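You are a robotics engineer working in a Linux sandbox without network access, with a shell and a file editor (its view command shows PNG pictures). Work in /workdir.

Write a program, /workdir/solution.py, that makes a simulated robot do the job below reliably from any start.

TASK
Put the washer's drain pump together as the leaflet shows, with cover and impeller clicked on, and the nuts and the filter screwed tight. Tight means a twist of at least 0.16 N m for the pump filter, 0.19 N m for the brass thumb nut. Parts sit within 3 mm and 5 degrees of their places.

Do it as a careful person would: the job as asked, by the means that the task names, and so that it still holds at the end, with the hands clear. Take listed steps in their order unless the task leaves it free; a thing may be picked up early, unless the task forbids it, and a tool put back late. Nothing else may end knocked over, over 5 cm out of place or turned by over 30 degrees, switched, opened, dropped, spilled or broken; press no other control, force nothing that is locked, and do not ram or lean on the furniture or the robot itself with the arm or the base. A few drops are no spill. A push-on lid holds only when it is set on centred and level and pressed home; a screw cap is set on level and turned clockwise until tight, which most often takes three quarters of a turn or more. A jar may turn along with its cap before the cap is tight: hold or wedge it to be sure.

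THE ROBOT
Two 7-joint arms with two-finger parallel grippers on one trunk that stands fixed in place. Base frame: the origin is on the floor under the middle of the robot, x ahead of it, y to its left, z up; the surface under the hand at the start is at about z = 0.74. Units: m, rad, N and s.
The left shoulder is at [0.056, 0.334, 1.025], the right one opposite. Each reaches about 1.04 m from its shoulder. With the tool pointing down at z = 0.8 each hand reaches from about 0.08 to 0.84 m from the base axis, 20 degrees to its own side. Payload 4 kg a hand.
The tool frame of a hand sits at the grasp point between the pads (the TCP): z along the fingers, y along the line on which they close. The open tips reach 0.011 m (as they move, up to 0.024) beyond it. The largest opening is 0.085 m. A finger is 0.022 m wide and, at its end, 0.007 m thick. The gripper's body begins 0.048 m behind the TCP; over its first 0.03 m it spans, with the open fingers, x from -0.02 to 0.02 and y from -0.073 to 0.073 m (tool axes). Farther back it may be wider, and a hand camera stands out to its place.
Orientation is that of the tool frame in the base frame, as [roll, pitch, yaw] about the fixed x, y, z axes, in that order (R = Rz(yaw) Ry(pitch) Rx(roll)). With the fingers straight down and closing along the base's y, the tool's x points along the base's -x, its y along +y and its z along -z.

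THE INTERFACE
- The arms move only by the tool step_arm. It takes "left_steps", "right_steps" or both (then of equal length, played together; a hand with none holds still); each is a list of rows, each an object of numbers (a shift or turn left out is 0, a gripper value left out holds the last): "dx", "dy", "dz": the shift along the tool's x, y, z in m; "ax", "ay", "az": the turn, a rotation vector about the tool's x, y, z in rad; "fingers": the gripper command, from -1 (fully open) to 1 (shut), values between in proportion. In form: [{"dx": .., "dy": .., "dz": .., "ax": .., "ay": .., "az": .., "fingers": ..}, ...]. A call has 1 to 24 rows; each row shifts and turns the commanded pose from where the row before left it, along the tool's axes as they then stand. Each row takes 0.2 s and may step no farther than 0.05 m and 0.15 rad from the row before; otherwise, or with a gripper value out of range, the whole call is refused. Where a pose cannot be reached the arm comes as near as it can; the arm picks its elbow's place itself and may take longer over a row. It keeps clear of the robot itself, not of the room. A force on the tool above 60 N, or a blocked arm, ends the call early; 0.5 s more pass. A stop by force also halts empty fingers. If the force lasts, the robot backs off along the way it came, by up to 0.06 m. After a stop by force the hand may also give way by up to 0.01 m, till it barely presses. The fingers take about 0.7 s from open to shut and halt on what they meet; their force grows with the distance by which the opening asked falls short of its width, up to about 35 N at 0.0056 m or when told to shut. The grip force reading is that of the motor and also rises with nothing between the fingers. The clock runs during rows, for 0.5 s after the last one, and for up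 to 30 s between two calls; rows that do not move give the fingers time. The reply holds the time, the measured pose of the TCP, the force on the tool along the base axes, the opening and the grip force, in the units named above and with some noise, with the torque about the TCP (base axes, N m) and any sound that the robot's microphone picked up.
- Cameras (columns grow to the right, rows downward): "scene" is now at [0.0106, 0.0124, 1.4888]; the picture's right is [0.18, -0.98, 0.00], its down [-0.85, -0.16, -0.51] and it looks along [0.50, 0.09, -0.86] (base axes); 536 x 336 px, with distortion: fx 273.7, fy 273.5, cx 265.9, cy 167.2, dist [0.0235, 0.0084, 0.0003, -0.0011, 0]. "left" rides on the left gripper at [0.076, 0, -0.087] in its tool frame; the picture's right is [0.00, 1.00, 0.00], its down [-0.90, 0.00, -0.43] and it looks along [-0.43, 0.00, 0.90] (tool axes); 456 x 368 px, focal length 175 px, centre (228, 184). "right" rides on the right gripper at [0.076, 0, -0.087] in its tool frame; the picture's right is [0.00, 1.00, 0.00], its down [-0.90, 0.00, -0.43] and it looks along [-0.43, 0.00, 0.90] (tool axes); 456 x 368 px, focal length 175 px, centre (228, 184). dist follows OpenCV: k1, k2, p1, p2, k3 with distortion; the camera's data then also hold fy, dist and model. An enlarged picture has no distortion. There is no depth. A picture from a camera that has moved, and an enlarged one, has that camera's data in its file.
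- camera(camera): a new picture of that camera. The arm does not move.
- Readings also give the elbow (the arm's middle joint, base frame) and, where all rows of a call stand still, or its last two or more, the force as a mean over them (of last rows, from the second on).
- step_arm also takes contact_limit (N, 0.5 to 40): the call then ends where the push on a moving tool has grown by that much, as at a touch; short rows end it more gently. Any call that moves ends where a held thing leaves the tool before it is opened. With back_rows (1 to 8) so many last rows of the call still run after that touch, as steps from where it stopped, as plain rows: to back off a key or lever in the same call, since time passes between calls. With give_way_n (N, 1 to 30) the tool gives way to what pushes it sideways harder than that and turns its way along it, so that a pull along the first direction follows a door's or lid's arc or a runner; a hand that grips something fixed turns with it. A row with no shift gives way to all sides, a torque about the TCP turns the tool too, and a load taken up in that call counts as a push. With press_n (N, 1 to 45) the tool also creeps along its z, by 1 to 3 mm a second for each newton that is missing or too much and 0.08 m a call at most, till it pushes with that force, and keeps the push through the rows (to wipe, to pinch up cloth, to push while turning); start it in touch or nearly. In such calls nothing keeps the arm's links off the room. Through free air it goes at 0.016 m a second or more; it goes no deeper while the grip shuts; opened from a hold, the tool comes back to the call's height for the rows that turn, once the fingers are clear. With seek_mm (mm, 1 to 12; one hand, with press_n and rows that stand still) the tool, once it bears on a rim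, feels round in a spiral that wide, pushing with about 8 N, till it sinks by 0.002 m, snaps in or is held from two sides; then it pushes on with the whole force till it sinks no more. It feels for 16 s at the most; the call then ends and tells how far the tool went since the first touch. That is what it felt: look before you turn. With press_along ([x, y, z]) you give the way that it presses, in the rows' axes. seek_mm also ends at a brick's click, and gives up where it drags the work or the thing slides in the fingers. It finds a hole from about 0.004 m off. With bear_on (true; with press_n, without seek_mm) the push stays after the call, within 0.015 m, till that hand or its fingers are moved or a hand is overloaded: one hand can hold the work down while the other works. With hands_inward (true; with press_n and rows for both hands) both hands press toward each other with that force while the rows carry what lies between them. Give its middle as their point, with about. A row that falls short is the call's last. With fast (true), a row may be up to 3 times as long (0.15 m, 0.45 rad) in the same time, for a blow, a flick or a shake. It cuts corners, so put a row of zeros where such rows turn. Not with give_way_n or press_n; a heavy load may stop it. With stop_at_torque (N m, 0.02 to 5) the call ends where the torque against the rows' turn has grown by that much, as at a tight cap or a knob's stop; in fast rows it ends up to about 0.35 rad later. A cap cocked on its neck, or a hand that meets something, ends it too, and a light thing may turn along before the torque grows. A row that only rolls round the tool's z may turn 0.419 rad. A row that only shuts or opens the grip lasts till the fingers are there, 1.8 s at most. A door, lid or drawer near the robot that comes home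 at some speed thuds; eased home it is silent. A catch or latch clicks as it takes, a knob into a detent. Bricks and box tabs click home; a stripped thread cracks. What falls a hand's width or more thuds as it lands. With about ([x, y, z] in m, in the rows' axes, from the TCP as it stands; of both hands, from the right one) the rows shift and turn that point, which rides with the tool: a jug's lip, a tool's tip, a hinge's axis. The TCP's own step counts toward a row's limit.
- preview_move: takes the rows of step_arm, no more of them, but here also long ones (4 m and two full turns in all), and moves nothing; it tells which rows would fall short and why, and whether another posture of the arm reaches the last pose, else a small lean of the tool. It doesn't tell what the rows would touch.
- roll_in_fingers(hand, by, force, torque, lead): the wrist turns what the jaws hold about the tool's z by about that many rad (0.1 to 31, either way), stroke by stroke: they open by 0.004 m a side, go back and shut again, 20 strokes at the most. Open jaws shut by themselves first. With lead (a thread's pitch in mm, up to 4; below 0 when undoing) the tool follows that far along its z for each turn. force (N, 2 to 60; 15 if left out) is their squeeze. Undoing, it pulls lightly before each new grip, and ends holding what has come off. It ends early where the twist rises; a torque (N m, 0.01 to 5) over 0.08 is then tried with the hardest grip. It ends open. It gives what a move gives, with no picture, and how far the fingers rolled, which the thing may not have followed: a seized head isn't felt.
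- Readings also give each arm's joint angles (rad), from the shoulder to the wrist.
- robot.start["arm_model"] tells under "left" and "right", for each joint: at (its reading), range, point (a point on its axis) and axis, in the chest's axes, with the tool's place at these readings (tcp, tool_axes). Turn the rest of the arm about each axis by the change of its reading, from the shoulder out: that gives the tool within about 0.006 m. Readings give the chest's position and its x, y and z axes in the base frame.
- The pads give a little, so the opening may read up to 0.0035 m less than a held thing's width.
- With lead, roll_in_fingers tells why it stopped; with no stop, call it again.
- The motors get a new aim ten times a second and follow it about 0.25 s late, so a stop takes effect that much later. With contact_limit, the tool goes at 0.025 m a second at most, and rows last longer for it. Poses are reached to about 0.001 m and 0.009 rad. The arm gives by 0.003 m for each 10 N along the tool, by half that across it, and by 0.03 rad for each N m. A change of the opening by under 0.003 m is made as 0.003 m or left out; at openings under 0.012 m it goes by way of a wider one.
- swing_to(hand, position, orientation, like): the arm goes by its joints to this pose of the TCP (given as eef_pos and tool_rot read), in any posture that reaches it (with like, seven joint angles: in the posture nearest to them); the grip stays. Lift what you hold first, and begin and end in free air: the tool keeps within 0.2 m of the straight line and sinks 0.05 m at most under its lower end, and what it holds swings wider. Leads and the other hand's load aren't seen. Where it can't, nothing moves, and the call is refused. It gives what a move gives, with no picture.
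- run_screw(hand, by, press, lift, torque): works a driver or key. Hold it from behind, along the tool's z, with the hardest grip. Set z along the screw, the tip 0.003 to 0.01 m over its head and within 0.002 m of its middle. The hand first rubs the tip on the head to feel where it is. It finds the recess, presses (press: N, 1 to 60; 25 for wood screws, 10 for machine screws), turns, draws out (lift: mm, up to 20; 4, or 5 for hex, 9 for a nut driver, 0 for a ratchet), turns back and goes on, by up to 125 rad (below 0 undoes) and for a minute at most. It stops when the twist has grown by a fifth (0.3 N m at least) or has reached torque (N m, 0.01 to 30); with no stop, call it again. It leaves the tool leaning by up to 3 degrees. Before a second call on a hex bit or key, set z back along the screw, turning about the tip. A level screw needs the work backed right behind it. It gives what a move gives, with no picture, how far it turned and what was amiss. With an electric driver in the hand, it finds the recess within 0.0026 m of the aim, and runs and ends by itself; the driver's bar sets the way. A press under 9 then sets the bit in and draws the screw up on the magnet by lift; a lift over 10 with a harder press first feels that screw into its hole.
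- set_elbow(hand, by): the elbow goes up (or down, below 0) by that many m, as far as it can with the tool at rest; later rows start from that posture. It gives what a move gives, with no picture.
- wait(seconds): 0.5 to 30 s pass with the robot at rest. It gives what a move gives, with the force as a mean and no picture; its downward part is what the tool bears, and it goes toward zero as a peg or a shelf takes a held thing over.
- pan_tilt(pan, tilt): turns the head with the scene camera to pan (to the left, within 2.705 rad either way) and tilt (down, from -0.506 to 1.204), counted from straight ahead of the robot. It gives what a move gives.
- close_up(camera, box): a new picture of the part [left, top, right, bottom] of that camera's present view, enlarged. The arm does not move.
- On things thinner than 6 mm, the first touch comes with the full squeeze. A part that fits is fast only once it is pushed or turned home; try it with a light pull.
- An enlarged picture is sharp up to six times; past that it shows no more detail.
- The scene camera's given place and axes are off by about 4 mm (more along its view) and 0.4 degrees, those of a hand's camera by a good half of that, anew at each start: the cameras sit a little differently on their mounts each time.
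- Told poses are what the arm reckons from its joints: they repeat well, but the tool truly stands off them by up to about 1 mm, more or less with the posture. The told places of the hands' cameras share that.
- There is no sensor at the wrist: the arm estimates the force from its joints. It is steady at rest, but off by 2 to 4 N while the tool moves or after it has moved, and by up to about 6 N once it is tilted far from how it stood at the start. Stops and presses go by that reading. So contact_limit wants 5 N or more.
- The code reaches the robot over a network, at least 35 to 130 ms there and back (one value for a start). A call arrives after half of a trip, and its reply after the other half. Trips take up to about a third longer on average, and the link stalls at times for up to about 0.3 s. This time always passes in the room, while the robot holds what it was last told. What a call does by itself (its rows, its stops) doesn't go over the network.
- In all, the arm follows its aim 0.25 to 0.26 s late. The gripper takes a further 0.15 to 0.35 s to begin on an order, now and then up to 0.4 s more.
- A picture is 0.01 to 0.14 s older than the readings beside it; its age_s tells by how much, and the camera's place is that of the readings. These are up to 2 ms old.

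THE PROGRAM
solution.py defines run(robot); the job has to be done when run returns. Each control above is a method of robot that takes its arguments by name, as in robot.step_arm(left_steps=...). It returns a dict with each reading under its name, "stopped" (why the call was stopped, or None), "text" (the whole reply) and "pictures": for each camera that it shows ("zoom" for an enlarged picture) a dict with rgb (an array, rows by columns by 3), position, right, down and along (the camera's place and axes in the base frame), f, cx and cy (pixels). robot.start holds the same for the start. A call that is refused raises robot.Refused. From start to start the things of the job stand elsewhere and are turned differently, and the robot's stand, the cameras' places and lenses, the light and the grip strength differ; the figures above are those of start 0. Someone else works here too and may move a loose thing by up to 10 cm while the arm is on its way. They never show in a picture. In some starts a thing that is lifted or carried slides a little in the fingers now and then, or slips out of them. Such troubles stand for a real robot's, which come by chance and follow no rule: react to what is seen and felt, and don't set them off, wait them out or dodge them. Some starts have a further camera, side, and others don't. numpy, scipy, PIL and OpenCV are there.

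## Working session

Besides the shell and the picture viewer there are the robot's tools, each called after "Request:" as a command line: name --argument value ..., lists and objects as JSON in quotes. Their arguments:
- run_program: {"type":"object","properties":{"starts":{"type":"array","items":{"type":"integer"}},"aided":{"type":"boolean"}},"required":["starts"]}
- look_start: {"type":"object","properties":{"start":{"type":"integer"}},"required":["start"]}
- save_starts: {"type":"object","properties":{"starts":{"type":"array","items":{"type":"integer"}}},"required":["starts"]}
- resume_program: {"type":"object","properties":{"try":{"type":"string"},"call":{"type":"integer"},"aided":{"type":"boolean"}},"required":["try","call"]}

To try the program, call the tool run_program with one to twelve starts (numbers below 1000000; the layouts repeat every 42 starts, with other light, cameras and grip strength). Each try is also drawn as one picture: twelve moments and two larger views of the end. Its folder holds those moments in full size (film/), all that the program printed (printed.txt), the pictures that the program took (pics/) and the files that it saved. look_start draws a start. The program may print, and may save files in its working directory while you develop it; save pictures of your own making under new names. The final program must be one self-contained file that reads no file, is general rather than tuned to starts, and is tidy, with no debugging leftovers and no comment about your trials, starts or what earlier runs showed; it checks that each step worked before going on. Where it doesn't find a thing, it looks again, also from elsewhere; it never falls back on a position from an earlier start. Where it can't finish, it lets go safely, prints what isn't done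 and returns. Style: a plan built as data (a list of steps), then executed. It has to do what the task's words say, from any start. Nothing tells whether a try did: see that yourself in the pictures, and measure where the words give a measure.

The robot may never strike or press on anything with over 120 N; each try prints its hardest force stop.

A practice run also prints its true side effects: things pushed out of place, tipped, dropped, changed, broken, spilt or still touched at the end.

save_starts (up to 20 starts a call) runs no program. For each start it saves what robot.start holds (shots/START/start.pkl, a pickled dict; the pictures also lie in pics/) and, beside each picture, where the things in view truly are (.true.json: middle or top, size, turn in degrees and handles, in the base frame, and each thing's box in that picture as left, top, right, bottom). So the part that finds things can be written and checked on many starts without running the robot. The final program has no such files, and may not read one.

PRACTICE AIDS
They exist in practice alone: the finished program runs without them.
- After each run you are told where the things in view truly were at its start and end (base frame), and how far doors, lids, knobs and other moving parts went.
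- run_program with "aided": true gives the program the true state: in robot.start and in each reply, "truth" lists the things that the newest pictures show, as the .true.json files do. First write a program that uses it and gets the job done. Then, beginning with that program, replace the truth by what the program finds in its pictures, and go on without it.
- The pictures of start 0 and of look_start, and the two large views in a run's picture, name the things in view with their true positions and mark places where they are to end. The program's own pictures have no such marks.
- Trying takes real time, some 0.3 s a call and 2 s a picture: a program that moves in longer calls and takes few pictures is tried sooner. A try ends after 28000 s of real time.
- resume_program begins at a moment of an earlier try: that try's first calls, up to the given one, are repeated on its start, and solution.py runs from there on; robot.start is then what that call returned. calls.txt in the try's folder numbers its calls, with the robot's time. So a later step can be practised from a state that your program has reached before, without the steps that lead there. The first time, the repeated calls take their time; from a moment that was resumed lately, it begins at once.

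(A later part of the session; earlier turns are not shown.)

```bash
cd /workdir/dev; cat head.py vis.py shapes.py
```

```text
from contextlib import contextmanager
from copy import copy
from dataclasses import dataclass, replace
from functools import lru_cache
from itertools import product

import cv2
import numpy as np
from numpy.linalg import inv
from scipy.spatial.transform import Rotation

X, Y, Z = np.eye(3)


def unit(v):
    v = np.asarray(v, float)
    return v / np.maximum(np.linalg.norm(v, axis=-1, keepdims=True), 1e-12)


def frame(position=(0, 0, 0), turn=(0, 0, 0)):
    """A 4 x 4 pose from a position and a rotation vector or matrix."""
    pose = np.eye(4)
    turn = np.asarray(turn, float)
    pose[:3, :3] = turn if turn.ndim == 2 else Rotation.from_rotvec(turn).as_matrix()
    pose[:3, 3] = position
    return pose


def carry(pose, points):
    return np.asarray(points, float) @ pose[:3, :3].T + pose[:3, 3]


def rotvec(pose):
    return Rotation.from_matrix(pose[:3, :3]).as_rotvec()


def yaw(pose):
    return np.arctan2(pose[1, 0], pose[0, 0])


def tilt(pose):
    """How far a thing is from standing upright."""
    return np.arccos(np.clip(pose[2, 2], -1, 1))


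def slant(pose):
    """How far the tool is from pointing down."""
    return np.pi - tilt(pose)


def slab(start, way, low, high):
    way = np.where(np.abs(way) < 1e-9, 1e-9, way)
    a, b = (low - start) / way, (high - start) / way
    return np.minimum(a, b), np.maximum(a, b)


class Box:
    def __init__(self, x, y, z, bevel=0.0, at=None):
        self.low, self.high = np.array([x, y, z], float).T
        self.bevel, self.at = bevel, np.eye(4) if at is None else at

    def edges(self, eye, pitch):
        """Points of the edges, each with its tangent and the normals of its two faces."""
        low, high = self.low + self.bevel, self.high - self.bevel
        for i in range(3):
            j, k = (i + 1) % 3, (i + 2) % 3
            count = max(1, int((high[i] - low[i]) / pitch + 0.31))
            for sj in (-1, 1):
                for sk in (-1, 1):
                    points = np.zeros((count, 3))
                    points[:, i] = low[i] + (np.arange(count) + 0.5) / count * (high[i] - low[i])
                    points[:, j] = high[j] if sj > 0 else low[j]
                    points[:, k] = high[k] if sk > 0 else low[k]
                    yield points, np.eye(3)[i], sj * np.eye(3)[j], sk * np.eye(3)[k]

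    def depth(self, start, way):
        """The share of each way that runs inside the solid."""
        rind = 0.15 + 0.35 * self.bevel
        near, far = slab(start, way, self.low + rind, self.high - rind)
        return np.minimum(far.min(1), 1) - np.maximum(near.max(1), 0)

    def distance(self, points):
        out = np.maximum(self.low - points, points - self.high)
        return np.linalg.norm(np.maximum(out, 0), axis=1) + np.minimum(out.max(1), 0)


class Tube:
    def __init__(self, radius, z, bevel=0.0, bore=0.0, at=None):
        self.radius, self.z, self.bore = radius, z, bore
        self.bevel, self.at = bevel, np.eye(4) if at is None else at

    def edges(self, eye, pitch):
        low, high = self.z[0] + self.bevel, self.z[1] - self.bevel
        for radius, side in ((self.radius - self.bevel, 1), (self.bore + self.bevel, -1))[:2 if self.bore else 1]:
            count = max(16, int(2 * np.pi * radius / pitch + 0.31))
            angle = np.arange(count) * 2 * np.pi / count
            out = np.column_stack([np.cos(angle), np.sin(angle), 0 * angle])
            for height, face in ((low, -Z), (high, Z)):
                yield radius * out + height * Z, np.cross(Z, out), side * out, face
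        count = max(1, int((high - low) / pitch + 0.31))
        heights = low + (np.arange(count) + 0.5) / count * (high - low)
        spread = np.arccos(min(1.0, self.radius / max(np.hypot(*eye[:2]), 1e-6)))
        for side in (-1, 1):
            angle = np.arctan2(eye[1], eye[0]) + side * spread
            out = np.array([np.cos(angle), np.sin(angle), 0])
            across = np.cross(Z, out) * 0.01
            yield (self.radius - self.bevel) * out + heights[:, None] * Z, Z, out + across, out - across

    def depth(self, start, way):
        rind = 0.15 + 0.35 * self.bevel
        a = np.maximum((way[:, :2] ** 2).sum(1), 1e-12)
        middle = -(start[:, :2] * way[:, :2]).sum(1) / a
        miss = (start[:, :2] ** 2).sum(1) - a * middle ** 2
        near, far = np.clip(slab(start[:, 2], way[:, 2], self.z[0] + rind, self.z[1] - rind), 0, 1)

        def within(radius):
            half = np.sqrt(np.maximum(radius ** 2 - miss, 0) / a)
            return np.maximum(np.minimum(far, middle + half) - np.maximum(near, middle - half), 0)
        return within(self.radius - rind) - (within(self.bore + rind) if self.bore else 0)

    def distance(self, points):
        radius = np.hypot(points[:, 0], points[:, 1])
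        out = np.column_stack([np.maximum(radius - self.radius, self.bore - radius if self.bore else -np.inf),
                               np.maximum(self.z[0] - points[:, 2], points[:, 2] - self.z[1])])
        return np.linalg.norm(np.maximum(out, 0), axis=1) + np.minimum(out.max(1), 0)


def shifted(solid, pose):
    twin = copy(solid)
    twin.at = pose @ solid.at
    return twin


@lru_cache(maxsize=400)
def skin(solids):
    """Points along all edges of the solids."""
    eyes = [1000 * way for way in (X, Y, -X, -Y)]
    return np.concatenate([carry(solid.at, edge[0]) for solid in solids
                           for eye in eyes[:4 if isinstance(solid, Tube) else 1] for edge in solid.edges(eye, 5.0)])


def outline(solids, eye, pitch):
    """Edge points seen from eye, their tangents, and their kinds: 0 turned away, 1 crease, 2 contour."""
    found = []
    for solid in solids:
        local = carry(inv(solid.at), eye)
        rows = [np.broadcast_arrays(*edge) for edge in solid.edges(local, pitch)]
        points, tangents, one, two = (np.concatenate(column) for column in zip(*rows))
        sight = unit(local - points - solid.bevel * unit(one + two))
        a, b = (one * sight).sum(1, keepdims=True), (two * sight).sum(1, keepdims=True)
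        contour = a * b < 0
        points = points + solid.bevel * unit(np.where(contour, np.abs(b) * one + np.abs(a) * two, one + two))
        found.append((carry(solid.at, points), tangents @ solid.at[:3, :3].T,
                      np.where(contour, 2, a > 0).ravel()))
    return [np.concatenate(column) for column in zip(*found)]


def hidden(points, eye, bodies):
    """Which points are covered by the bodies, given as (solids, pose)."""
    covered = np.zeros(len(points), bool)
    way = eye - points
    for solids, pose in bodies:
        for solid in solids:
            back = inv(pose @ solid.at)
            covered |= solid.depth(carry(back, points), way @ back[:3, :3].T) > 1e-4
    return covered


class View:
    """A picture with the pose of its camera."""

    def __init__(self, picture, correction=np.eye(4), covers=()):
        self.covers = covers
        axes = np.column_stack([picture[name] for name in ("right", "down", "along")])
        self.told = frame(1000 * np.asarray(picture["position"]), Rotation.from_matrix(axes).as_matrix())
        self.pose = self.told @ correction
        self.f, self.centre = picture["f"], np.array([picture["cx"], picture["cy"]]) - 0.5
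        self.rgb = np.asarray(picture["rgb"], np.float32)
        self.size = np.array(self.rgb.shape[1::-1])
        self.soft = cv2.GaussianBlur(16 * np.sqrt(self.rgb + 6), (0, 0), 0.8)

    @property
    def eye(self):
        return self.pose[:3, 3]

    def project(self, points):
        local = (np.asarray(points) - self.eye) @ self.pose[:3, :3]
        return self.f * local[..., :2] / np.maximum(local[..., 2:], 1) + self.centre

    def on_level(self, pixels, height):
        """Where the rays through the pixels meet a level plane."""
        flat = (np.asarray(pixels, float) - self.centre) / self.f
        way = np.concatenate([flat, np.ones_like(flat[..., :1])], -1) @ self.pose[:3, :3].T
        return self.eye + way * (height - self.eye[2]) / np.minimum(way[..., 2:], -1e-3)

    def shows(self, pixels, margin=3):
        return ((pixels > margin) & (pixels < self.size - 1 - margin)).all(-1)

    def sample(self, image, pixels):
        pixels = pixels.astype(np.float32)
        return cv2.remap(image, pixels[..., 0], pixels[..., 1], cv2.INTER_LINEAR, borderMode=cv2.BORDER_REPLICATE)

    def normals(self, points, tangents):
        along = unit(self.project(points + 0.1 * tangents) - self.project(points))
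        return np.column_stack([-along[:, 1], along[:, 0]])

    def steps(self, pixels, normals, reach):
        """The colour steps within reach along each normal: their offsets and strengths (0 to 1)."""
        offsets = np.arange(-reach - 2, reach + 3)
        along = np.column_stack([normals[:, 1], -normals[:, 0]])
        lines = pixels[:, None] + offsets[:, None] * normals[:, None]
        colour = sum(self.sample(self.soft, lines + shift * along[:, None]) for shift in (-1.5, 0, 1.5)) / 3
        slope = np.linalg.norm(colour[:, 2:] - colour[:, :-2], axis=2) / 2
        before, here, after = slope[:, :-2], slope[:, 1:-1], slope[:, 2:]
        peak = (here > before) & (here >= after) & self.shows(lines[:, 2:-2], 1)
        where = offsets[2:-2] + np.where(peak, (after - before) / np.maximum(4 * here - 2 * before - 2 * after, 1e-6), 0)
        return where, peak * here ** 2 / (here ** 2 + 6.0 ** 2)

    def grain(self, blur):
        """How strongly, and in which direction, edges run at each pixel (doubled angle, two channels)."""
        gx, gy = (cv2.Sobel(self.soft, cv2.CV_32F, 1 - i, i, scale=0.125) for i in (0, 1))
        xx, xy, yy = (gx * gx).sum(2), (gx * gy).sum(2), (gy * gy).sum(2)
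        field = np.dstack([xx - yy, 2 * xy]) / (xx + yy + 6.0 ** 2)[..., None]
        return cv2.GaussianBlur(field, (0, 0), blur) * max(1.0, 0.7 * blur)

    def scale_at(self, point):
        """Pixels to the millimetre at a point."""
        return self.f / max((point - self.eye) @ self.pose[:3, 2], 1.0)


class Wire:
    """Straight edges, given by their ends, that cover nothing."""
    bevel, at = 0.0, np.eye(4)

    def __init__(self, *lines):
        self.lines = np.array(lines, float)

    def edges(self, eye, pitch):
        for start, end in self.lines:
            count = max(2, int(np.linalg.norm(end - start) / pitch + 0.31))
            yield start + (np.arange(count)[:, None] + 0.5) / count * (end - start), unit(end - start), Z, -Z

    def depth(self, start, way):
        return np.zeros(len(start))

    def distance(self, points):
        return np.full(len(points), np.inf)


def seen_edges(solids, pose, view, others, pitch):
    """The edge points that the view should show, their tangents and their weights."""
    points, tangents, kinds = outline(solids, carry(inv(pose), view.eye), pitch)
    points = carry(pose, points)
    keep = (kinds > 0) & view.shows(view.project(points))
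    keep[keep] = ~hidden(points[keep], view.eye, [(solids, pose), *view.covers, *others])
    return points[keep], tangents[keep] @ pose[:3, :3].T, np.where(kinds[keep] == 2, 1.0, 0.3)


def search(solids, poses, shifts, view, step, others=(), count=4):
    """Of all poses, each moved by all shifts, a few unlike ones that lie best on the picture's edges."""
    field = view.grain(max(0.6, 0.6 * step * view.scale_at(poses[0][:3, 3])))
    scores = np.full((len(poses), len(shifts)), -np.inf)
    for pose, row in zip(poses, scores):
        points, tangents, weights = seen_edges(solids, pose, view, others, max(1.5, step))
        if len(points) < 10:
            continue
        nx, ny = view.normals(points, tangents).T
        wanted = np.column_stack([nx * nx - ny * ny, 2 * nx * ny]) * weights[:, None] / weights.sum()
        row[:] = (view.sample(field, view.project(points + shifts[:, None])) * wanted).sum((1, 2))
    found, least = [], 0.5 * scores.max()
    while not found or len(found) < count and scores.max() > least:
        pose, shift = (items[index] for items, index in zip((poses, shifts), divmod(scores.argmax(), len(shifts))))
        found.append(frame(shift) @ pose)
        alike = (np.array(poses)[:, :3, :3] * pose[:3, :3]).sum((1, 2)) > 1 + 2 * np.cos(0.5)
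        scores[np.ix_(alike, np.linalg.norm(shifts - shift, axis=1) < 4.5 * step)] = -np.inf
    return found


def fit(solids, pose, views, pivot, slack, others=(), reach=2.0):
    """Pull a model onto the edges of the views, starting within about reach of them.

    slack tells how far it may shift along and turn about the axes of pivot.
    Returns the pose and the share of the model's edges that the pictures show.
    """
    change, stiffness = np.zeros(6), np.diag(1 / np.square(slack))
    now, share = pose, 0.0
    for width in reach * np.array([1, 0.7, 0.5, 0.35, 0.25, 0.15, 0.1, 0, 0]):
        normal, pull, met, total = stiffness.copy(), -stiffness @ change, 0.0, 1e-9
        for view in views:
            scale = view.scale_at(now[:3, 3])
            points, tangents, weights = seen_edges(solids, now, view, others, max(0.8, 4 / scale))
            if len(points) < 10:
                continue
            pixels, normals = view.project(points), view.normals(points, tangents)
            sigma = max(width * scale, 0.2 * scale, 0.8)
            offsets, strength = view.steps(pixels, normals, int(3 * sigma) + 1)
            belief = strength * np.exp(-0.5 * (offsets / sigma) ** 2)
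            sure = belief.sum(1)
            error = (belief * offsets).sum(1) / np.maximum(sure, 1e-9)
            motions = [np.broadcast_to(axis, points.shape) for axis in pivot[:3, :3].T]
            motions += [np.cross(axis, points - pivot[:3, 3]) for axis in pivot[:3, :3].T]
            slopes = np.column_stack([((view.project(points + 1e-4 * motion) - pixels) * normals).sum(1) / 1e-4
                                      for motion in motions])
            trust = weights * sure / (sure + 0.15) * 12 / weights.sum() / max(0.12 * scale, 0.3) ** 2
            normal += slopes.T @ (slopes * trust[:, None])
            pull += slopes.T @ (error * trust)
            met += (weights * np.minimum(2 * belief.max(1), 1)).sum()
            total += weights.sum()
        change += np.linalg.solve(normal, pull)
        now, share = pivot @ frame(change[:3], change[3:]) @ inv(pivot) @ pose, met / total
    return now, share


def best_fit(starts, fitter):
    """The best of the fits from several starting poses, the first if none is clearly better."""
    fits = [fitter(pose) for pose in starts]
    best = max(fits, key=lambda found: found[1])
    return best if best[1] > fits[0][1] + 0.03 else fits[0]
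TABLE = 740.0
STUD_Y = 67.0
COIL_X = -55.9
WIDEST = 85.0                       # the opening of the fingers
SAG = 0.55                          # how far a press leaves the arm's aim past the tool, for each newton
WRIST = 310.0                       # from the TCP back to the wrist
SHORTEST, LONGEST = 300.0, 729.0    # from the shoulder to the wrist
MOST_ROLL = np.radians(135)         # of the hand, either way from pointing its camera outward


def both_sides(make):
    return [solid for side in (1, -1) for solid in make(side)]


def span(side, near, far):
    return sorted((side * near, side * far))


@dataclass(frozen=True)
class Hold:
    """A way to grip a thing."""
    width: float
    height: float       # of the middle of the hold
    past: float         # how far the finger tips reach past that
    turns: tuple = ()   # about z, at which the fingers may close, if not at any
    aside: float = 0.0  # how far from the axis it is
    lean: float = 48    # by how many degrees the tool may lean
    endwise: bool = False   # whether the fingers close along the axis instead of across it


@dataclass(frozen=True, eq=False)
class Kind:
    """What a thing looks like. Its origin is the middle of its underside, its axes are the pump's."""
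    name: str
    solids: list
    folds: int      # how often it looks the same in a full turn; 0 if it is round
    tint: tuple     # log brightness, log red to green, log blue to green, against the table
    spread: tuple   # how far these vary
    patch: tuple    # inner and outer radius and height of the patch that has this tint
    radius: float
    holds: tuple = ()   # the first is for fitting it, all are for moving it
    rests: tuple = (np.eye(4),)
    clarity: float = 1.0    # how well its edges show
    reversible: bool = False    # whether it is the same either way up
    marks: tuple = ()   # those of its solids that tell its front from its back


# The pump body: x points away from the coil, y along the studs, z through the well.
BOARD = Box((-84.6, 44.6), (-79.4, 79.4), (0, 17.6), 0.7)
LEDGES = (0, 18, 45, 62)    # the heights at which something can come to rest there
BODY = Kind("pump body", [
    BOARD,
    Box((-73.9, -37.4), (-27, 27), (17.6, 25.7), 0.5),
    Box((-69.6, -42.2), (-20.8, 20.8), (24, 43.7), 1.5),
    Tube(20, (17.6, 54), bore=11.4),
    Tube(33.8, (53.9, 59.7), 0.4, bore=17.5),
    Tube(22.3, (59, 63.6), 0.4, bore=17.5),
] + both_sides(lambda side: [
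    Box((-33.8, 17.9), span(side, 19.1, 33), (17.6, 45.7), 0.2),
    Box((-10.5, 10.5), span(side, 30, 77.4), (54, 59.7), 1.0),
    Tube(8.6, (17.6, 55), at=frame((0, side * STUD_Y, 0))),
    Tube(8.8, (59, 68.2), 0.4, at=frame((0, side * STUD_Y, 0))),
    Tube(2.7, (67.5, 89.3), 0.7, at=frame((0, side * STUD_Y, 0))),
]), 1, (-0.3, 0.28, -0.16), (0.6, 0.09, 0.09), (35, 85, 18), 95)

RIM = [(14.3, 21.3, 0), (-14.3, 21.3, 0), (-14.3, -21.3, 0), (14.3, -21.3, 0)]
COVER = Kind("coil cover", [Box((-17.25, 17.25), (-24.25, 24.25), (0, 21.9), 0.5), Wire(*zip(RIM, np.roll(RIM, 1, 0)))],
             2, (-0.5, -0.4, 0.68), (0.7, 0.25, 0.25), (0, 18, 15), 30,
             (Hold(49, 14, 8, (0, 180)), Hold(49, 11, 8, (0, 180)), Hold(35, 11, 8, (90, 270))))

ROTOR = Kind("magnet rotor", [Tube(9.9, (0, 23.7), 0.6), Tube(2.95, (23, 54), 0.6)],
             0, (-1.1, 0.07, 0.14), (0.4, 0.12, 0.12), (0, 9, 14), 14, (Hold(6, 48, 7), Hold(20, 13, 7)))

GUIDE = Kind("shaft guide", [Tube(15.95, (0, 5.55), 0.4, bore=3.4), Tube(8.4, (4.4, 15.8), 0.4, bore=3.4)],
             0, (0.12, 0.1, 0.14), (0.2, 0.07, 0.07), (0, 15, 6), 17,
             (Hold(17, 13, 2.5, lean=6), Hold(17, 12, 5), Hold(17, 11, 7), Hold(32, 3, 7)), clarity=0.75)

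IMPELLER = Kind("impeller", [Tube(7.5, (0, 16.1), 0.3), Box((-18.8, 18.8), (-1.45, 1.45), (0, 14.8), 0.3),
                             Box((-1.45, 1.45), (-18.8, 18.8), (0, 14.8), 0.3), Tube(3.2, (0, 0.05))],
                4, (-1.1, 1.25, 0.1), (0.7, 0.35, 0.18), (0, 10, 11), 19,
                (Hold(27, 9, 6, (45, 135, 225, 315)),))

RING = Kind("seal ring", [Tube(28.8, (0, 8), 0.3, bore=23.2)],
            0, (-0.6, 0.8, -0.38), (0.6, 0.3, 0.22), (23, 29, 6), 30, (Hold(8, 6, 2.7, aside=24.8),),
            reversible=True)

SPOUTS = (Tube(10.5, (26, 45.6), 0.5, bore=7.1, at=frame((0, -7.5, 19.9), -np.pi / 2 * Y)),
          Tube(16.9, (23.5, 45.7), 0.5, bore=13, at=frame((0, 0, 40.4), np.pi / 2 * Y)))
HOUSING = Kind("pump housing", [Tube(27.9, (0, 71.1), 0.5, bore=22.9), *SPOUTS] + both_sides(lambda side: [
    Box((-10.8, 10.8), span(side, 24, 77.9), (0, 5), 0.3),
    Tube(3.15, (4.95, 5.05), at=frame((0, side * STUD_Y, 0))),
]), 1, (-0.3, 0.07, 0.15), (0.7, 0.07, 0.08), (0, 34, 36), 60,
    (Hold(56, 65, 6.5), Hold(56, 62, 13), Hold(56, 45, 13), Hold(56, 20, 13)), marks=SPOUTS)

NUT = Kind("brass thumb nut", [Tube(12, (3.8, 13.5), 0.3, bore=3.8), Tube(9.1, (0, 5), 0.3)],
           0, (-0.4, 0.36, -0.9), (0.8, 0.22, 0.35), (0, 11, 11), 13, (Hold(24.6, 9, 6), Hold(24.6, 6, 5.5)))

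# The filter lies on the rims of its cage and its cap, with its grip at any angle.
FILTER = Kind("pump filter", [Tube(19.65, (0, 35.8), 0.3), Tube(21.95, (34.6, 47.3), 0.5),
                              Tube(28.7, (46, 51.8), 0.7), Box((-24.6, 24.6), (-5.9, 5.9), (50, 69.6), 1.5)],
              2, (-0.7, -0.7, 0.13), (0.8, 0.3, 0.12), (0, 24, 26), 42,
              (Hold(57.8, 49.2, 10), Hold(39.5, 21, 9), Hold(39.5, 10, 9), Hold(70, 35, 6, endwise=True)),
              rests=tuple(frame((-35, 0, 19.4), np.radians(79) * Y) @ frame(turn=roll * Z)
                          for roll in np.radians(range(0, 180, 30))))

# The edges of the open finger pads, in the tool frame.
PADS = both_sides(lambda side: [Wire(
    [(-10.1, side * 42.55, -16), (-10.1, side * 42.55, 5)], [(-5, side * 42.55, 11), (7, side * 42.55, 11)],
    [(11.9, side * 44, -25), (11.9, side * 44, 4)], [(11.9, side * 49.1, -25), (11.9, side * 49.1, 4)],
    [(10.8, side * 43.5, 9), (10.8, side * 48, 9)])])


def tip_reach(gap):
    """How far the finger tips stand beyond the TCP."""
    return np.sqrt(57.5 ** 2 - (gap / 2 - 5.6) ** 2) - 33.2


@lru_cache(maxsize=None)
def gripper(gap):
    """The hand in its tool frame."""
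    half, tip = gap / 2, tip_reach(gap)
    swing = np.arcsin((half - 5.6) / 57.5) - np.arcsin(37 / 57.5)
    knuckle = (30.6, -83.5) + 31.7 * np.array([np.cos(swing + 0.12), -np.sin(swing + 0.12)])

    def bar(side, start, end, width):
        way = np.subtract(end, start) * (side, 1)
        at = frame((0, side * start[0], start[1]), np.arctan2(way[1], way[0]) * X)
        return Box((-width / 2, width / 2), (-3, np.linalg.norm(way) + 3), (-6, 6), at=at)
    return both_sides(lambda side: [
        Box((-7, 7), span(side, half, half + 7.5), (tip - 5, tip)),
        Box((-11, 11), span(side, half, half + 7.5), (tip - 37.5, tip - 2)),
        bar(side, (half + 7, tip - 22), (half + 25.5, tip - 51), 22),
        bar(side, (half + 25.5, tip - 51), knuckle, 22),
        bar(side, (13.2, -77.5), (half + 7.5, tip - 44.5), 39),
    ]) + [Box((-20, 20), (-38, 38), (-90, -62)), Box((-60, 38), (-43, 43), (-130, -74)), Tube(47, (-330, -120))]


CAMERA = Box((38, 100), (-28, 28), (-130, -70))
```

```bash
cd /workdir/dev; cat sight.py
```

```text
CELL = 2.0
GRID = np.stack(np.meshgrid(np.arange(180, 900, CELL), np.arange(-640, 640, CELL), indexing="ij"), -1)


def silhouette(view, bodies):
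    """The pixels that the bodies cover."""
    mask = np.zeros(view.rgb.shape[:2], np.uint8)
    for solids, pose in bodies:
        for solid in solids:
            points = carry(pose, skin((solid,)))
            points = points[(points - view.eye) @ view.pose[:3, 2] > 10]
            if len(points) > 2:
                cv2.fillConvexPoly(mask, cv2.convexHull(view.project(points).round().astype(np.int32)), 1)
    return cv2.dilate(mask, np.ones((3, 3))) > 0


def tints(view):
    """Each pixel's brightness and colour against those of the table around it, and how like the table it is."""
    red, green, blue = np.log(cv2.GaussianBlur(view.rgb, (0, 0), 0.7) + 8).transpose(2, 0, 1)
    tint = np.dstack([green, red - green, blue - green])
    table = (red < green) & (blue < green - 0.02) & (green > np.median(green) - 0.7)
    if table.mean() < 0.05:
        return tint * 0, np.zeros(green.shape, np.float32)
    relative = tint - np.median(tint[table], axis=0)
    for _ in range(2):
        weight = (np.abs(relative) < (0.4, 0.06, 0.07)).all(2).astype(np.float32)[..., None] + 1e-4
        known = np.where(weight > 0.5, tint, tint - relative)
        relative = tint - cv2.blur(known * weight, (91, 91)) / cv2.blur(weight, (91, 91))[..., None]
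    return relative, np.exp(-0.5 * ((relative[..., 1:] / 0.06) ** 2).sum(2)).astype(np.float32)


def ring_mean(image, known, inner, outer):
    """The mean of the known values in a ring around each cell of the grid; what is unknown weighs little."""
    steps = np.arange(-int(outer / CELL), int(outer / CELL) + 1) * CELL
    distance = np.hypot(*np.meshgrid(steps, steps))
    kernel = ((distance >= inner) & (distance <= outer)).astype(np.float32)
    kernel /= kernel.sum()
    return cv2.filter2D(image * known, -1, kernel) / np.maximum(cv2.filter2D(known, -1, kernel), 0.6)


def likely_spots(kind, view, bodies, crowded=0.0):
    """Where the colours of a view suggest such a thing: (score, point), the best first.

    crowded tells how much a place counts that is on or next to something else.
    """
    relative, bare = tints(view)
    likeness = np.exp(-0.5 * (((relative - kind.tint) / kind.spread) ** 2).sum(2)).astype(np.float32) * (1 - bare)
    inner, outer, height = kind.patch
    pixels = view.project(np.dstack([GRID, np.full(GRID.shape[:2], TABLE + height)]))
    likeness *= np.where(silhouette(view, bodies), crowded, 1).astype(np.float32)
    free = (~silhouette(view, view.covers if crowded else [*view.covers, *bodies])).astype(np.float32)
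    known = view.sample(free, pixels) * view.shows(pixels, 1).astype(np.float32)
    score = ring_mean(view.sample(likeness, pixels), known, inner, outer)
    score *= np.maximum(ring_mean(view.sample(bare, pixels), known, kind.radius + 5, 1.2 * kind.radius + 14), crowded)
    spots = []
    while len(spots) < 3 and score.max() > 0.08:
        best = GRID.reshape(-1, 2)[score.argmax()]
        spots.append((score.max(), np.array([*best, TABLE])))
        score[np.linalg.norm(GRID - best, axis=2) < 2 * outer] = 0
    return spots


def level_shifts(reach, step):
    steps = np.arange(-int(reach / step), int(reach / step) + 1) * step
    return np.array([(x, y, 0) for x in steps for y in steps if np.hypot(x, y) <= reach])


def turns(folds, step):
    """The turns about z that make a thing look different, about step apart."""
    if not folds:
        return [np.eye(4)]
    return [frame(turn=angle * Z) for angle in np.linspace(0, 2 * np.pi / folds, int(2 * np.pi / folds / step), False)]


def right_way_round(kind, pose, views, bodies):
    """The pose or its half turn, whichever has the thing's marks where the views show them."""
    if not kind.marks:
        return pose
    rest = [solid for solid in kind.solids if solid not in kind.marks]
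    return max((pose, pose @ frame(turn=np.pi * Z)), key=lambda pose: fit(
        kind.marks, pose, views, pose, [0.3] * 3 + [0.003] * 3, [*bodies, (rest, pose)], 0.5)[1])


def fit_level(kind, pose, view, bodies, reach=2.0):
    """Fit a thing that stands on something level."""
    lean = 0.002 if abs(tilt(pose) - tilt(kind.rests[0])) < 0.03 else 0.03
    slack = [10, 10, 0.5, lean, lean, 0.2 if kind.folds or tilt(pose) > 0.3 else 1e-4]
    pose, share = fit(kind.solids, pose, [view], frame(pose[:3, 3]), slack, bodies, reach)
    if len(kind.rests) > 1:
        pose = search(kind.solids, [pose @ turn for turn in turns(kind.folds, 0.1)], np.zeros((1, 3)), view, 1.0, bodies)[0]
    elif kind.marks:
        pose = right_way_round(kind, pose, [view], bodies)
    else:
        return pose, share
    return fit(kind.solids, pose, [view], frame(pose[:3, 3]), slack, bodies, 1.0)


def recognise(kind, spot, view, bodies):
    """The pose of a thing that rests near a spot, and the share of its edges that the view shows."""
    step = 1 + kind.radius / 30
    upright = len(kind.rests) == 1
    poses = [frame(spot) @ turn @ rest for turn in turns(kind.folds if upright else 1, 3 * step / kind.radius)
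             for rest in kind.rests]
    starts = search(kind.solids, poses, level_shifts(10 + 0.45 * kind.radius, step), view, step, bodies)
    return best_fit(starts, lambda pose: fit_level(kind, pose, view, bodies, 1.5 * step))


def footing(kind, pose):
    """The point under the middle of a thing that is level with its lowest point."""
    return np.array([*carry(pose, kind.patch[2] * Z)[:2], carry(pose, skin(tuple(kind.solids)))[:, 2].min()])


def resting(kind, turn, spot):
    """The pose of a thing that is so turned and has its footing at the spot."""
    return frame(spot - footing(kind, turn)) @ turn


def settled(kind, pose):
    """The pose, trued up where it is nearly upright, on its side or upside down, and nearly on the table."""
    lean = min((slope - tilt(pose) for slope in (0, tilt(kind.rests[0]) or np.pi / 2, np.pi)), key=abs)
    turn = frame(turn=lean * unit(np.cross(Z, pose[:3, 2]))) @ pose if abs(lean) < 0.2 else pose
    spot = footing(kind, pose)
    return resting(kind, turn, (*spot[:2], TABLE) if spot[2] < TABLE + 5 else spot)


def recognise_fallen(kind, spots, views, bodies):
    """The pose of a thing that lies any way up near one of the spots, and the share of its edges that the views show."""
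    size = np.linalg.norm(skin(tuple(kind.solids)) - kind.patch[2] * Z, axis=1).max()
    step = min(0.08 * size, 3.5)
    shifts, starts = level_shifts(20 + 0.3 * size, step), []
    for slope in np.radians(range(0, 90 if kind.reversible else 181, 15)):
        ways = np.linspace(0, 2 * np.pi, max(1, round(24 * np.sin(slope))), False)
        tumbles = [frame(turn=way * Z) @ frame(turn=slope * Y) @ turn
                   for way in ways for turn in turns(kind.folds, 0.26 if len(ways) > 1 else 0.1)]
        for spot in spots:
            starts += search(kind.solids, [resting(kind, turn, spot) for turn in tumbles], shifts, views[0], step, bodies, 3)

    def refine(pose):
        for reach in (2 * step, 1.5):
            pose, pivot = right_way_round(kind, pose, views, bodies), frame(carry(pose, kind.patch[2] * Z))
            pose, share = fit(kind.solids, pose, views, pivot, [size / 3] * 3 + [0.3] * 3, bodies, reach)
        return pose, share

    def evidence(found):
        edges = sum(seen_edges(kind.solids, found[0], view, bodies, 1.0)[2].sum() for view in views)
        return (found[1] - 0.5 * kind.clarity) * edges
    fits = [found for found in map(refine, starts) if TABLE - 6 < footing(kind, found[0])[2] < spots[-1][2] + 15]
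    return max(fits, key=evidence, default=(starts[0], 0.0))


def in_sight(kind, pose, view, bodies):
    """The share of a thing's outline that is neither covered nor outside the picture."""
    points, _, kinds = outline(kind.solids, carry(inv(pose), view.eye), 3.0)
    points = carry(pose, points[kinds > 0])
    points = points[~hidden(points, view.eye, [(kind.solids, pose)])]
    return np.mean(view.shows(view.project(points)) & ~hidden(points, view.eye, [*view.covers, *bodies]))
```

```bash
cd /workdir/dev; cat hand.py bench.py
```

```text
ROW = ("dx", "dy", "dz", "ax", "ay", "az")


class Trouble(Exception):
    """A move or a check went wrong."""


def wrap(angle, period=2 * np.pi):
    return (angle + period / 2) % period - period / 2


def attitude(heading, lean=(0, 0, 0)):
    """The tool pointing down with its camera toward heading, then leant by a rotation vector."""
    return frame(turn=lean) @ frame(turn=heading * Z) @ frame(turn=np.pi * X)


def raised(pose, height):
    return frame(height * Z) @ pose


def rows_through(poses):
    """The rows of step_arm that lead from the first pose through the others."""
    changes = [inv(before) @ after for before, after in zip(poses, poses[1:])]
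    return [dict(zip(ROW, map(float, [*change[:3, 3] / 1000, *rotvec(change)])))
            for change in changes]


class Hand:
    """One arm with its gripper and its camera."""

    def __init__(self, robot, side):
        self.robot, self.side = robot, side
        start = robot.start
        self.read(start)
        self.aim, self.snapped = self.pose, False
        base, shoulder = start["arm_model"][side]["point"][:2]
        self.shoulder = 1000 * np.add(start["chest position"], [*base[:2], shoulder[2]])
        first = View(start["pictures"][side])
        self.mount, self.correction = inv(self.pose) @ first.told, np.eye(4)
        self.f, self.size, self.calibrated = first.f, first.size, False

    def read(self, reply):
        position, angles, force, torque, gap = (np.array(reply[f"{self.side}_{name}"]) for name in (
            "eef_pos", "tool_rot", "contact_force", "torque", "finger_gap"))
        self.pose = frame(1000 * position, Rotation.from_euler("xyz", angles).as_matrix())
        self.force, self.torque, self.gap = force, torque, 1000 * float(gap)
        return reply

    def step(self, rows, **options):
        """Play rows. Returns the reply of the last call, which tells why it stopped, if it did."""
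        for first in range(0, len(rows), 24):
            try:
                reply = self.read(self.robot.step_arm(**{self.side + "_steps": rows[first:first + 24]}, **options))
            except self.robot.Refused as refusal:
                raise Trouble(f"a move was refused: {refusal}")
            self.snapped |= "snap" in reply["text"]
            short = reply["stopped"] or "out of reach" in reply["text"]
            if short:
                break
        if "press_n" in options and "seek_mm" not in options:
            self.aim = raised(self.pose, -SAG * options["press_n"])
        elif short:
            self.aim = self.pose
        else:
            for row in rows:
                change = [row.get(name, 0) for name in ROW]
                self.aim = self.aim @ frame(1000 * np.array(change[:3]), change[3:])
        return reply

    def follow(self, stops, stride, **options):
        """Move the aim of the arm along straight lines through the poses."""
        poses = [self.aim]
        for stop in stops:
            poses += self.path(poses[-1], stop, stride)
        return self.step(rows_through(poses), **options)

    def angles(self, pose):
        """The heading and lean of a pose, and the way from the shoulder to the wrist."""
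        axis = np.cross(-Z, pose[:3, 2])
        lean = unit(axis) * np.arctan2(np.linalg.norm(axis), -pose[2, 2])
        camera = (frame(turn=-lean) @ pose)[:3, 0]
        arm = carry(pose, -WRIST * Z) - self.shoulder
        outward = np.arctan2(arm[1], arm[0])
        return outward + wrap(np.arctan2(camera[1], camera[0]) - outward), lean, arm

    def strain(self, pose):
        """How near a pose is to the limits of the arm's length and the wrist's roll: 1 at the limit."""
        heading, _, arm = self.angles(pose)
        length = np.linalg.norm(arm)
        return max(abs(heading - np.arctan2(arm[1], arm[0])) / MOST_ROLL, 1 + (length - LONGEST) / 150,
                   1 + (SHORTEST - length) / 150)

    def path(self, start, end, stride=45.0, turn=0.14):
        """Poses along a straight line, rolling the way that keeps the wrist within its range."""
        (heading, lean, _), (last_heading, last_lean, _) = self.angles(start), self.angles(end)
        way = end[:3, 3] - start[:3, 3]
        angle = abs(last_heading - heading) + np.linalg.norm(last_lean - lean)
        count = int(max(np.linalg.norm(way) / stride, angle / turn)) + 1
        return [frame(start[:3, 3] + share * way) @ attitude(heading + share * (last_heading - heading),
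                                                             lean + share * (last_lean - lean))
                for share in np.arange(1, count + 1) / count]

    def can_pass(self, *stops):
        """Whether the arm can follow straight lines through the poses."""
        poses = [self.pose]
        for stop in stops:
            poses += self.path(poses[-1], stop, 400, 1.2)
        try:
            return "every row is in reach" in self.robot.preview_move(**{self.side + "_steps": rows_through(poses)})["text"]
        except self.robot.Refused:
            return False

    def go(self, *stops, stride=45.0):
        stopped = self.follow(stops, stride)["stopped"]
        if stopped:
            raise Trouble(f"the {self.side} hand was stopped: {stopped}")
        miss = inv(stops[-1]) @ self.pose
        if np.linalg.norm(miss[:3, 3]) > 30 or np.linalg.norm(rotvec(miss)) > 0.15:
            raise Trouble(f"the {self.side} hand did not get where it was to go")
        miss = inv(self.aim) @ self.pose
        trust = 0.4 if np.linalg.norm(miss[:3, 3]) < 1.5 else 1.0
        self.aim = self.aim @ frame(trust * miss[:3, 3], trust * rotvec(miss))

    def settle(self, goal):
        """Go to a pose and work off what the joints miss it by."""
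        for _ in range(3):
            self.go(goal, stride=15)
            if np.abs(goal[:3, 3] - self.pose[:3, 3]).max() < 0.7:
                break

    def feel(self, goal, force, stride=4.0):
        """Go toward a pose until something pushes back. Returns how far above the pose that was."""
        stopped = self.follow([goal], stride, contact_limit=force)["stopped"]
        return self.pose[2, 3] - goal[2, 3] if stopped else 0.0

    def press(self, force, **options):
        """Bear straight down with a force."""
        self.step([{}] * 5, press_n=force, press_along=[float(-share) for share in self.pose[2, :3]], **options)

    def lift(self, height):
        """Go straight up from where the tool is, even if its aim lies deeper."""
        goal = raised(self.pose, height)
        self.go(goal)
        if np.linalg.norm((goal - self.pose)[:3, 3]) > 2:
            self.go(goal)

    def open(self, gap):
        self.step([{"fingers": float(np.clip(1 - 2 * gap / WIDEST, -1, 1))}])

    def holds(self, width):
        return abs(self.gap - width) < 4

    def swing(self, goal):
        """Go to a pose by the joints, into the posture that the arm works in."""
        angles = Rotation.from_matrix(goal[:3, :3]).as_euler("xyz")
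        try:
            self.read(self.robot.swing_to(hand=self.side, position=list(goal[:3, 3] / 1000), orientation=list(angles),
                                          like=[0, 0.4, 0, 1.6, 0, 1.2, 0]))
        except self.robot.Refused as refusal:
            raise Trouble(f"a swing was refused: {refusal}")
        self.aim = self.pose

    def zoom(self, middle, share):
        """A picture of that share of the camera's view, as nearly around a pixel as the view allows."""
        half = self.size / 2 * share
        middle = np.clip(middle, half, self.size - half)
        box = [int(round(edge)) for edge in (*(middle - half), *(middle + half))]
        picture = self.robot.close_up(camera=self.side, box=box)["pictures"]["zoom"]
        return View(picture, self.correction, [(gripper(round(self.gap)), self.pose)])

    def look(self, points):
        """A picture that is enlarged to show just the points."""
        local = carry(inv(self.pose @ self.mount @ self.correction), points)
        pixels = np.clip(self.f * local[:, :2] / np.maximum(local[:, 2:], 1) + self.size / 2, 0, self.size)
        low, high = pixels.min(0), pixels.max(0)
        return self.zoom((low + high) / 2, np.clip(((high - low + 16) / self.size).max(), 1 / 6, 1))

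    def overviews(self):
        """Two pictures of what lies ahead of the fingers, whose black would upset the exposure."""
        return [self.zoom((column, 0), 0.57) for column in (0, self.size[0])]

    def calibrate(self):
        """Find where the camera really sits from how it sees the open pads."""
        view = self.look(carry(self.pose, [(x, y, z) for x in (-14, 16) for y in (-53, 53) for z in (-20, 16)]))
        view.covers = ()
        shifts = np.concatenate([level_shifts(8, 0.7) + depth * Z for depth in np.arange(-9, 10, 1.5)])
        pose = search(PADS, [self.pose], shifts @ view.pose[:3, :3].T, view, 0.8)[0]
        pose, share = fit(PADS, pose, [view], view.pose, [3, 3, 4, 0.001, 0.001, 0.004], reach=1.0)
        if share > 0.8:
            self.correction, self.calibrated = inv(view.told) @ self.pose @ inv(pose) @ view.pose, True
# Where the hands look from, as x and y for the left hand; the right one mirrors them.
LOOKOUTS = [(600, 220), (400, 220), (500, 400), (520, 40), (680, 300), (300, 260)]
LOOKOUT_HEIGHT = 960.0
READY, PARK = (400, 300, 1000), (380, 430, 1000)


@dataclass(eq=False)
class Thing:
    kind: Kind
    pose: np.ndarray = None
    seated: bool = False
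    doubted: bool = False   # whether it may have fallen over

    def points(self, pose=None):
        return carry(self.pose if pose is None else pose, skin(tuple(self.kind.solids)))


def clearance(points, solids, pose):
    """How far the points stay from the solids at a pose, up to 15 mm."""
    own = carry(pose, skin(tuple(solids)))
    near = points[((points > own.min(0) - 15) & (points < own.max(0) + 15)).all(1)]
    return min(solid.distance(carry(inv(pose @ solid.at), near)).min() for solid in solids) if len(near) else 15.0


def around(spot, radius, height):
    return spot + np.array([(x, y, z) for x in (-radius, radius) for y in (-radius, radius) for z in (0, height)])


class Bench:
    """The two hands and what is known of the things before them."""

    def __init__(self, robot, kinds):
        self.hands = [Hand(robot, side) for side in ("left", "right")]
        self.body = Thing(BODY, seated=True)
        self.things = [self.body] + [Thing(kind) for kind in kinds]
        self.overviews = []

    def known(self, *but):
        return [thing for thing in self.things if thing.pose is not None and thing not in but]

    def bodies(self, *but):
        return [(thing.kind.solids, thing.pose) for thing in self.known(*but)]

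    def room(self, pose, gap, *but):
        """How far a hand at this pose stays from the table and the things, up to 15 mm."""
        hand = (*gripper(round(gap)), CAMERA)
        points = carry(pose, skin(hand))
        least = min(15.0, 5 * (points[:, 2].min() - TABLE))
        for thing in self.known(*but):
            least = min(least, clearance(points, thing.kind.solids, thing.pose), clearance(thing.points(), hand, pose))
        # The leaflet leans somewhere behind the pump, so the hand keeps from reaching past its work.
        line = max(self.body.pose[0, 3] + 140, pose[0, 3] + 40)
        return min(least, (line + 0.3 * (points[:, 2] - TABLE) - points[:, 0]).min())

    def above(self, pose, load=None, grip=None):
        """The pose, raised until the hand and its load clear everything."""
        top = max([thing.points()[:, 2].max() for thing in self.known(load)] + [TABLE + 90])
        lowest = carry(pose, skin(tuple(gripper(20))))[:, 2].min()
        if load and grip is not None:
            lowest = min(lowest, load.points(pose @ inv(grip))[:, 2].min())
        return raised(pose, max(0.0, top + 12 - lowest))

    def route(self, hand, start, end, load=None, grip=None):
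        """Poses that lead up, across and down, high enough for a hand that turns on its way."""
        tops = [self.above(pose, load, grip) for pose in (start, end)]
        more = max((self.above(pose, load, grip) - pose)[2, 3] for pose in hand.path(*tops, 1000, 0.4))
        return [*(raised(pose, more) for pose in tops), end]

    def make_way(self, hand, *goals):
        for other in self.hands:
            if other is not hand and any(np.linalg.norm((other.pose - goal)[:2, 3]) < 430 for goal in goals):
                self.park(other)

    def travel(self, hand, goal, load=None, grip=None):
        """Go up, across and down, once the other hand is out of the way."""
        self.make_way(hand, goal)
        stops, stride = self.route(hand, hand.pose, goal, load, grip), 25 if load else 45
        if slant(hand.pose) > 0.1:
            hand.go(stops.pop(0), stride=stride)
        hand.go(*stops, stride=stride)

    def station(self, hand, x, y, z):
        return frame((x, np.sign(hand.shoulder[1]) * y, z)) @ attitude(0)

    def park(self, hand):
        goal = self.station(hand, *PARK)
        if np.linalg.norm(goal[:3, 3] - hand.pose[:3, 3]) > 20:
            hand.go(*self.route(hand, hand.pose, goal))

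    def unwind(self, hand):
        """Draw a hand back and bring its arm into the working posture, which leaning the tool can undo."""
        goal = self.station(hand, *READY)
        self.make_way(hand, goal)
        hand.follow(self.route(hand, hand.pose, frame(goal[:3, 3], hand.pose[:3, :3])), 45)
        hand.swing(goal)

    def absorb(self, part, seat):
        """Count a finished part as a piece of the pump."""
        body = self.body
        solids = [shifted(solid, inv(body.pose) @ seat) for solid in part.kind.solids]
        body.kind = replace(body.kind, solids=body.kind.solids + solids)
        self.things.remove(part)

    def candidates(self, kind, views, least, crowded=0.0):
        """The spots that look like such a thing, the likeliest first, short of the leaflet."""
        line = np.inf if self.body.pose is None else self.body.pose[0, 3] + 220
        spots = [spot for view in views for spot in likely_spots(kind, view, self.bodies(), crowded)]
        return [spot for score, spot in sorted(spots, key=lambda spot: -spot[0]) if score > least and spot[0] < line]

    def spot(self, hand):
        """Find what is missing in the hand's present view."""
        overviews = hand.overviews()
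        self.overviews += overviews
        for thing in sorted(self.things, key=lambda thing: -thing.kind.radius):
            if thing.pose is not None:
                continue
            kind = thing.kind
            for spot in self.candidates(kind, overviews, 0.1 if thing is self.body else 0.22)[:3]:
                view = hand.look(around(spot, 1.3 * kind.radius + 12, 2 * kind.patch[2]))
                pose, share = recognise(kind, spot, view, self.bodies())
                if share > 0.65 * kind.clarity and in_sight(kind, pose, view, self.bodies()) > 0.75:
                    thing.pose = pose
                    break

    def survey(self):
        """Look from one place after another until everything is found."""
        self.overviews = []
        for x, y in LOOKOUTS:
            for hand in self.hands:
                if len(self.known()) == len(self.things):
                    return
                self.travel(hand, self.station(hand, x, y, LOOKOUT_HEIGHT))
                hand.open(WIDEST)
                if not hand.calibrated:
                    hand.calibrate()
                self.spot(hand)

    def viewpoints(self, spot, part):
        """The hand that looks at a spot most easily, and two poses to look from, leaning outward if it is far."""
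        ways = []
        for hand in self.hands:
            outward = unit((spot - hand.shoulder) * (1, 1, 0))
            for lean in (0, 0.2, 0.4, 0.6):
                for heading in np.arctan2(outward[1], outward[0]) + np.radians(range(-90, 91, 30)):
                    middle = frame(spot - 150 * lean * outward) @ attitude(heading, lean * np.cross(outward, Z))
                    poses = [raised(self.above(middle @ frame((-70, side, 0)), part), 25) for side in (-75, 75)]
                    ways.append((max(0.8, *map(hand.strain, poses)) + 0.1 * lean + abs(heading) / 100, hand, poses))
        return min(ways, key=lambda way: way[0])[1:]

    def examine(self, part, spot):
        """Find how a part lies near a spot, whichever way up, from two close views. Returns whether it is there."""
        kind, others = part.kind, self.bodies(part)
        hand, poses = self.viewpoints(spot, part)
        hand.open(WIDEST)
        views = []
        for pose in poses:
            self.travel(hand, pose)
            views.append(hand.look(around(spot, 1.3 * kind.radius + 35, 70)))
        views.sort(key=lambda view: hidden(around(spot, kind.radius, 20), view.eye, others).sum())
        on_board = BOARD.distance(carry(inv(self.body.pose), [spot]))[0] < 20
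        pose, share = recognise_fallen(kind, [spot + level * Z for level in (LEDGES if on_board else [0])], views, others)
        if share < 0.6 * kind.clarity or max(in_sight(kind, pose, view, others) for view in views) < 0.6:
            return False
        part.pose = settled(kind, pose)
        return True

    def hunt(self, part):
        """Look for a part that may have fallen: where it was last seen, then wherever its colours show."""
        spots = [] if part.pose is None else [np.array([*footing(part.kind, part.pose)[:2], TABLE])]
        part.pose, part.doubted = None, False
        for spot in self.candidates(part.kind, self.overviews, 0.08, 0.4):
            if all(np.linalg.norm(spot - other) > 25 for other in spots):
                spots.append(spot)
        return any(self.examine(part, spot) for spot in spots[:8])
```

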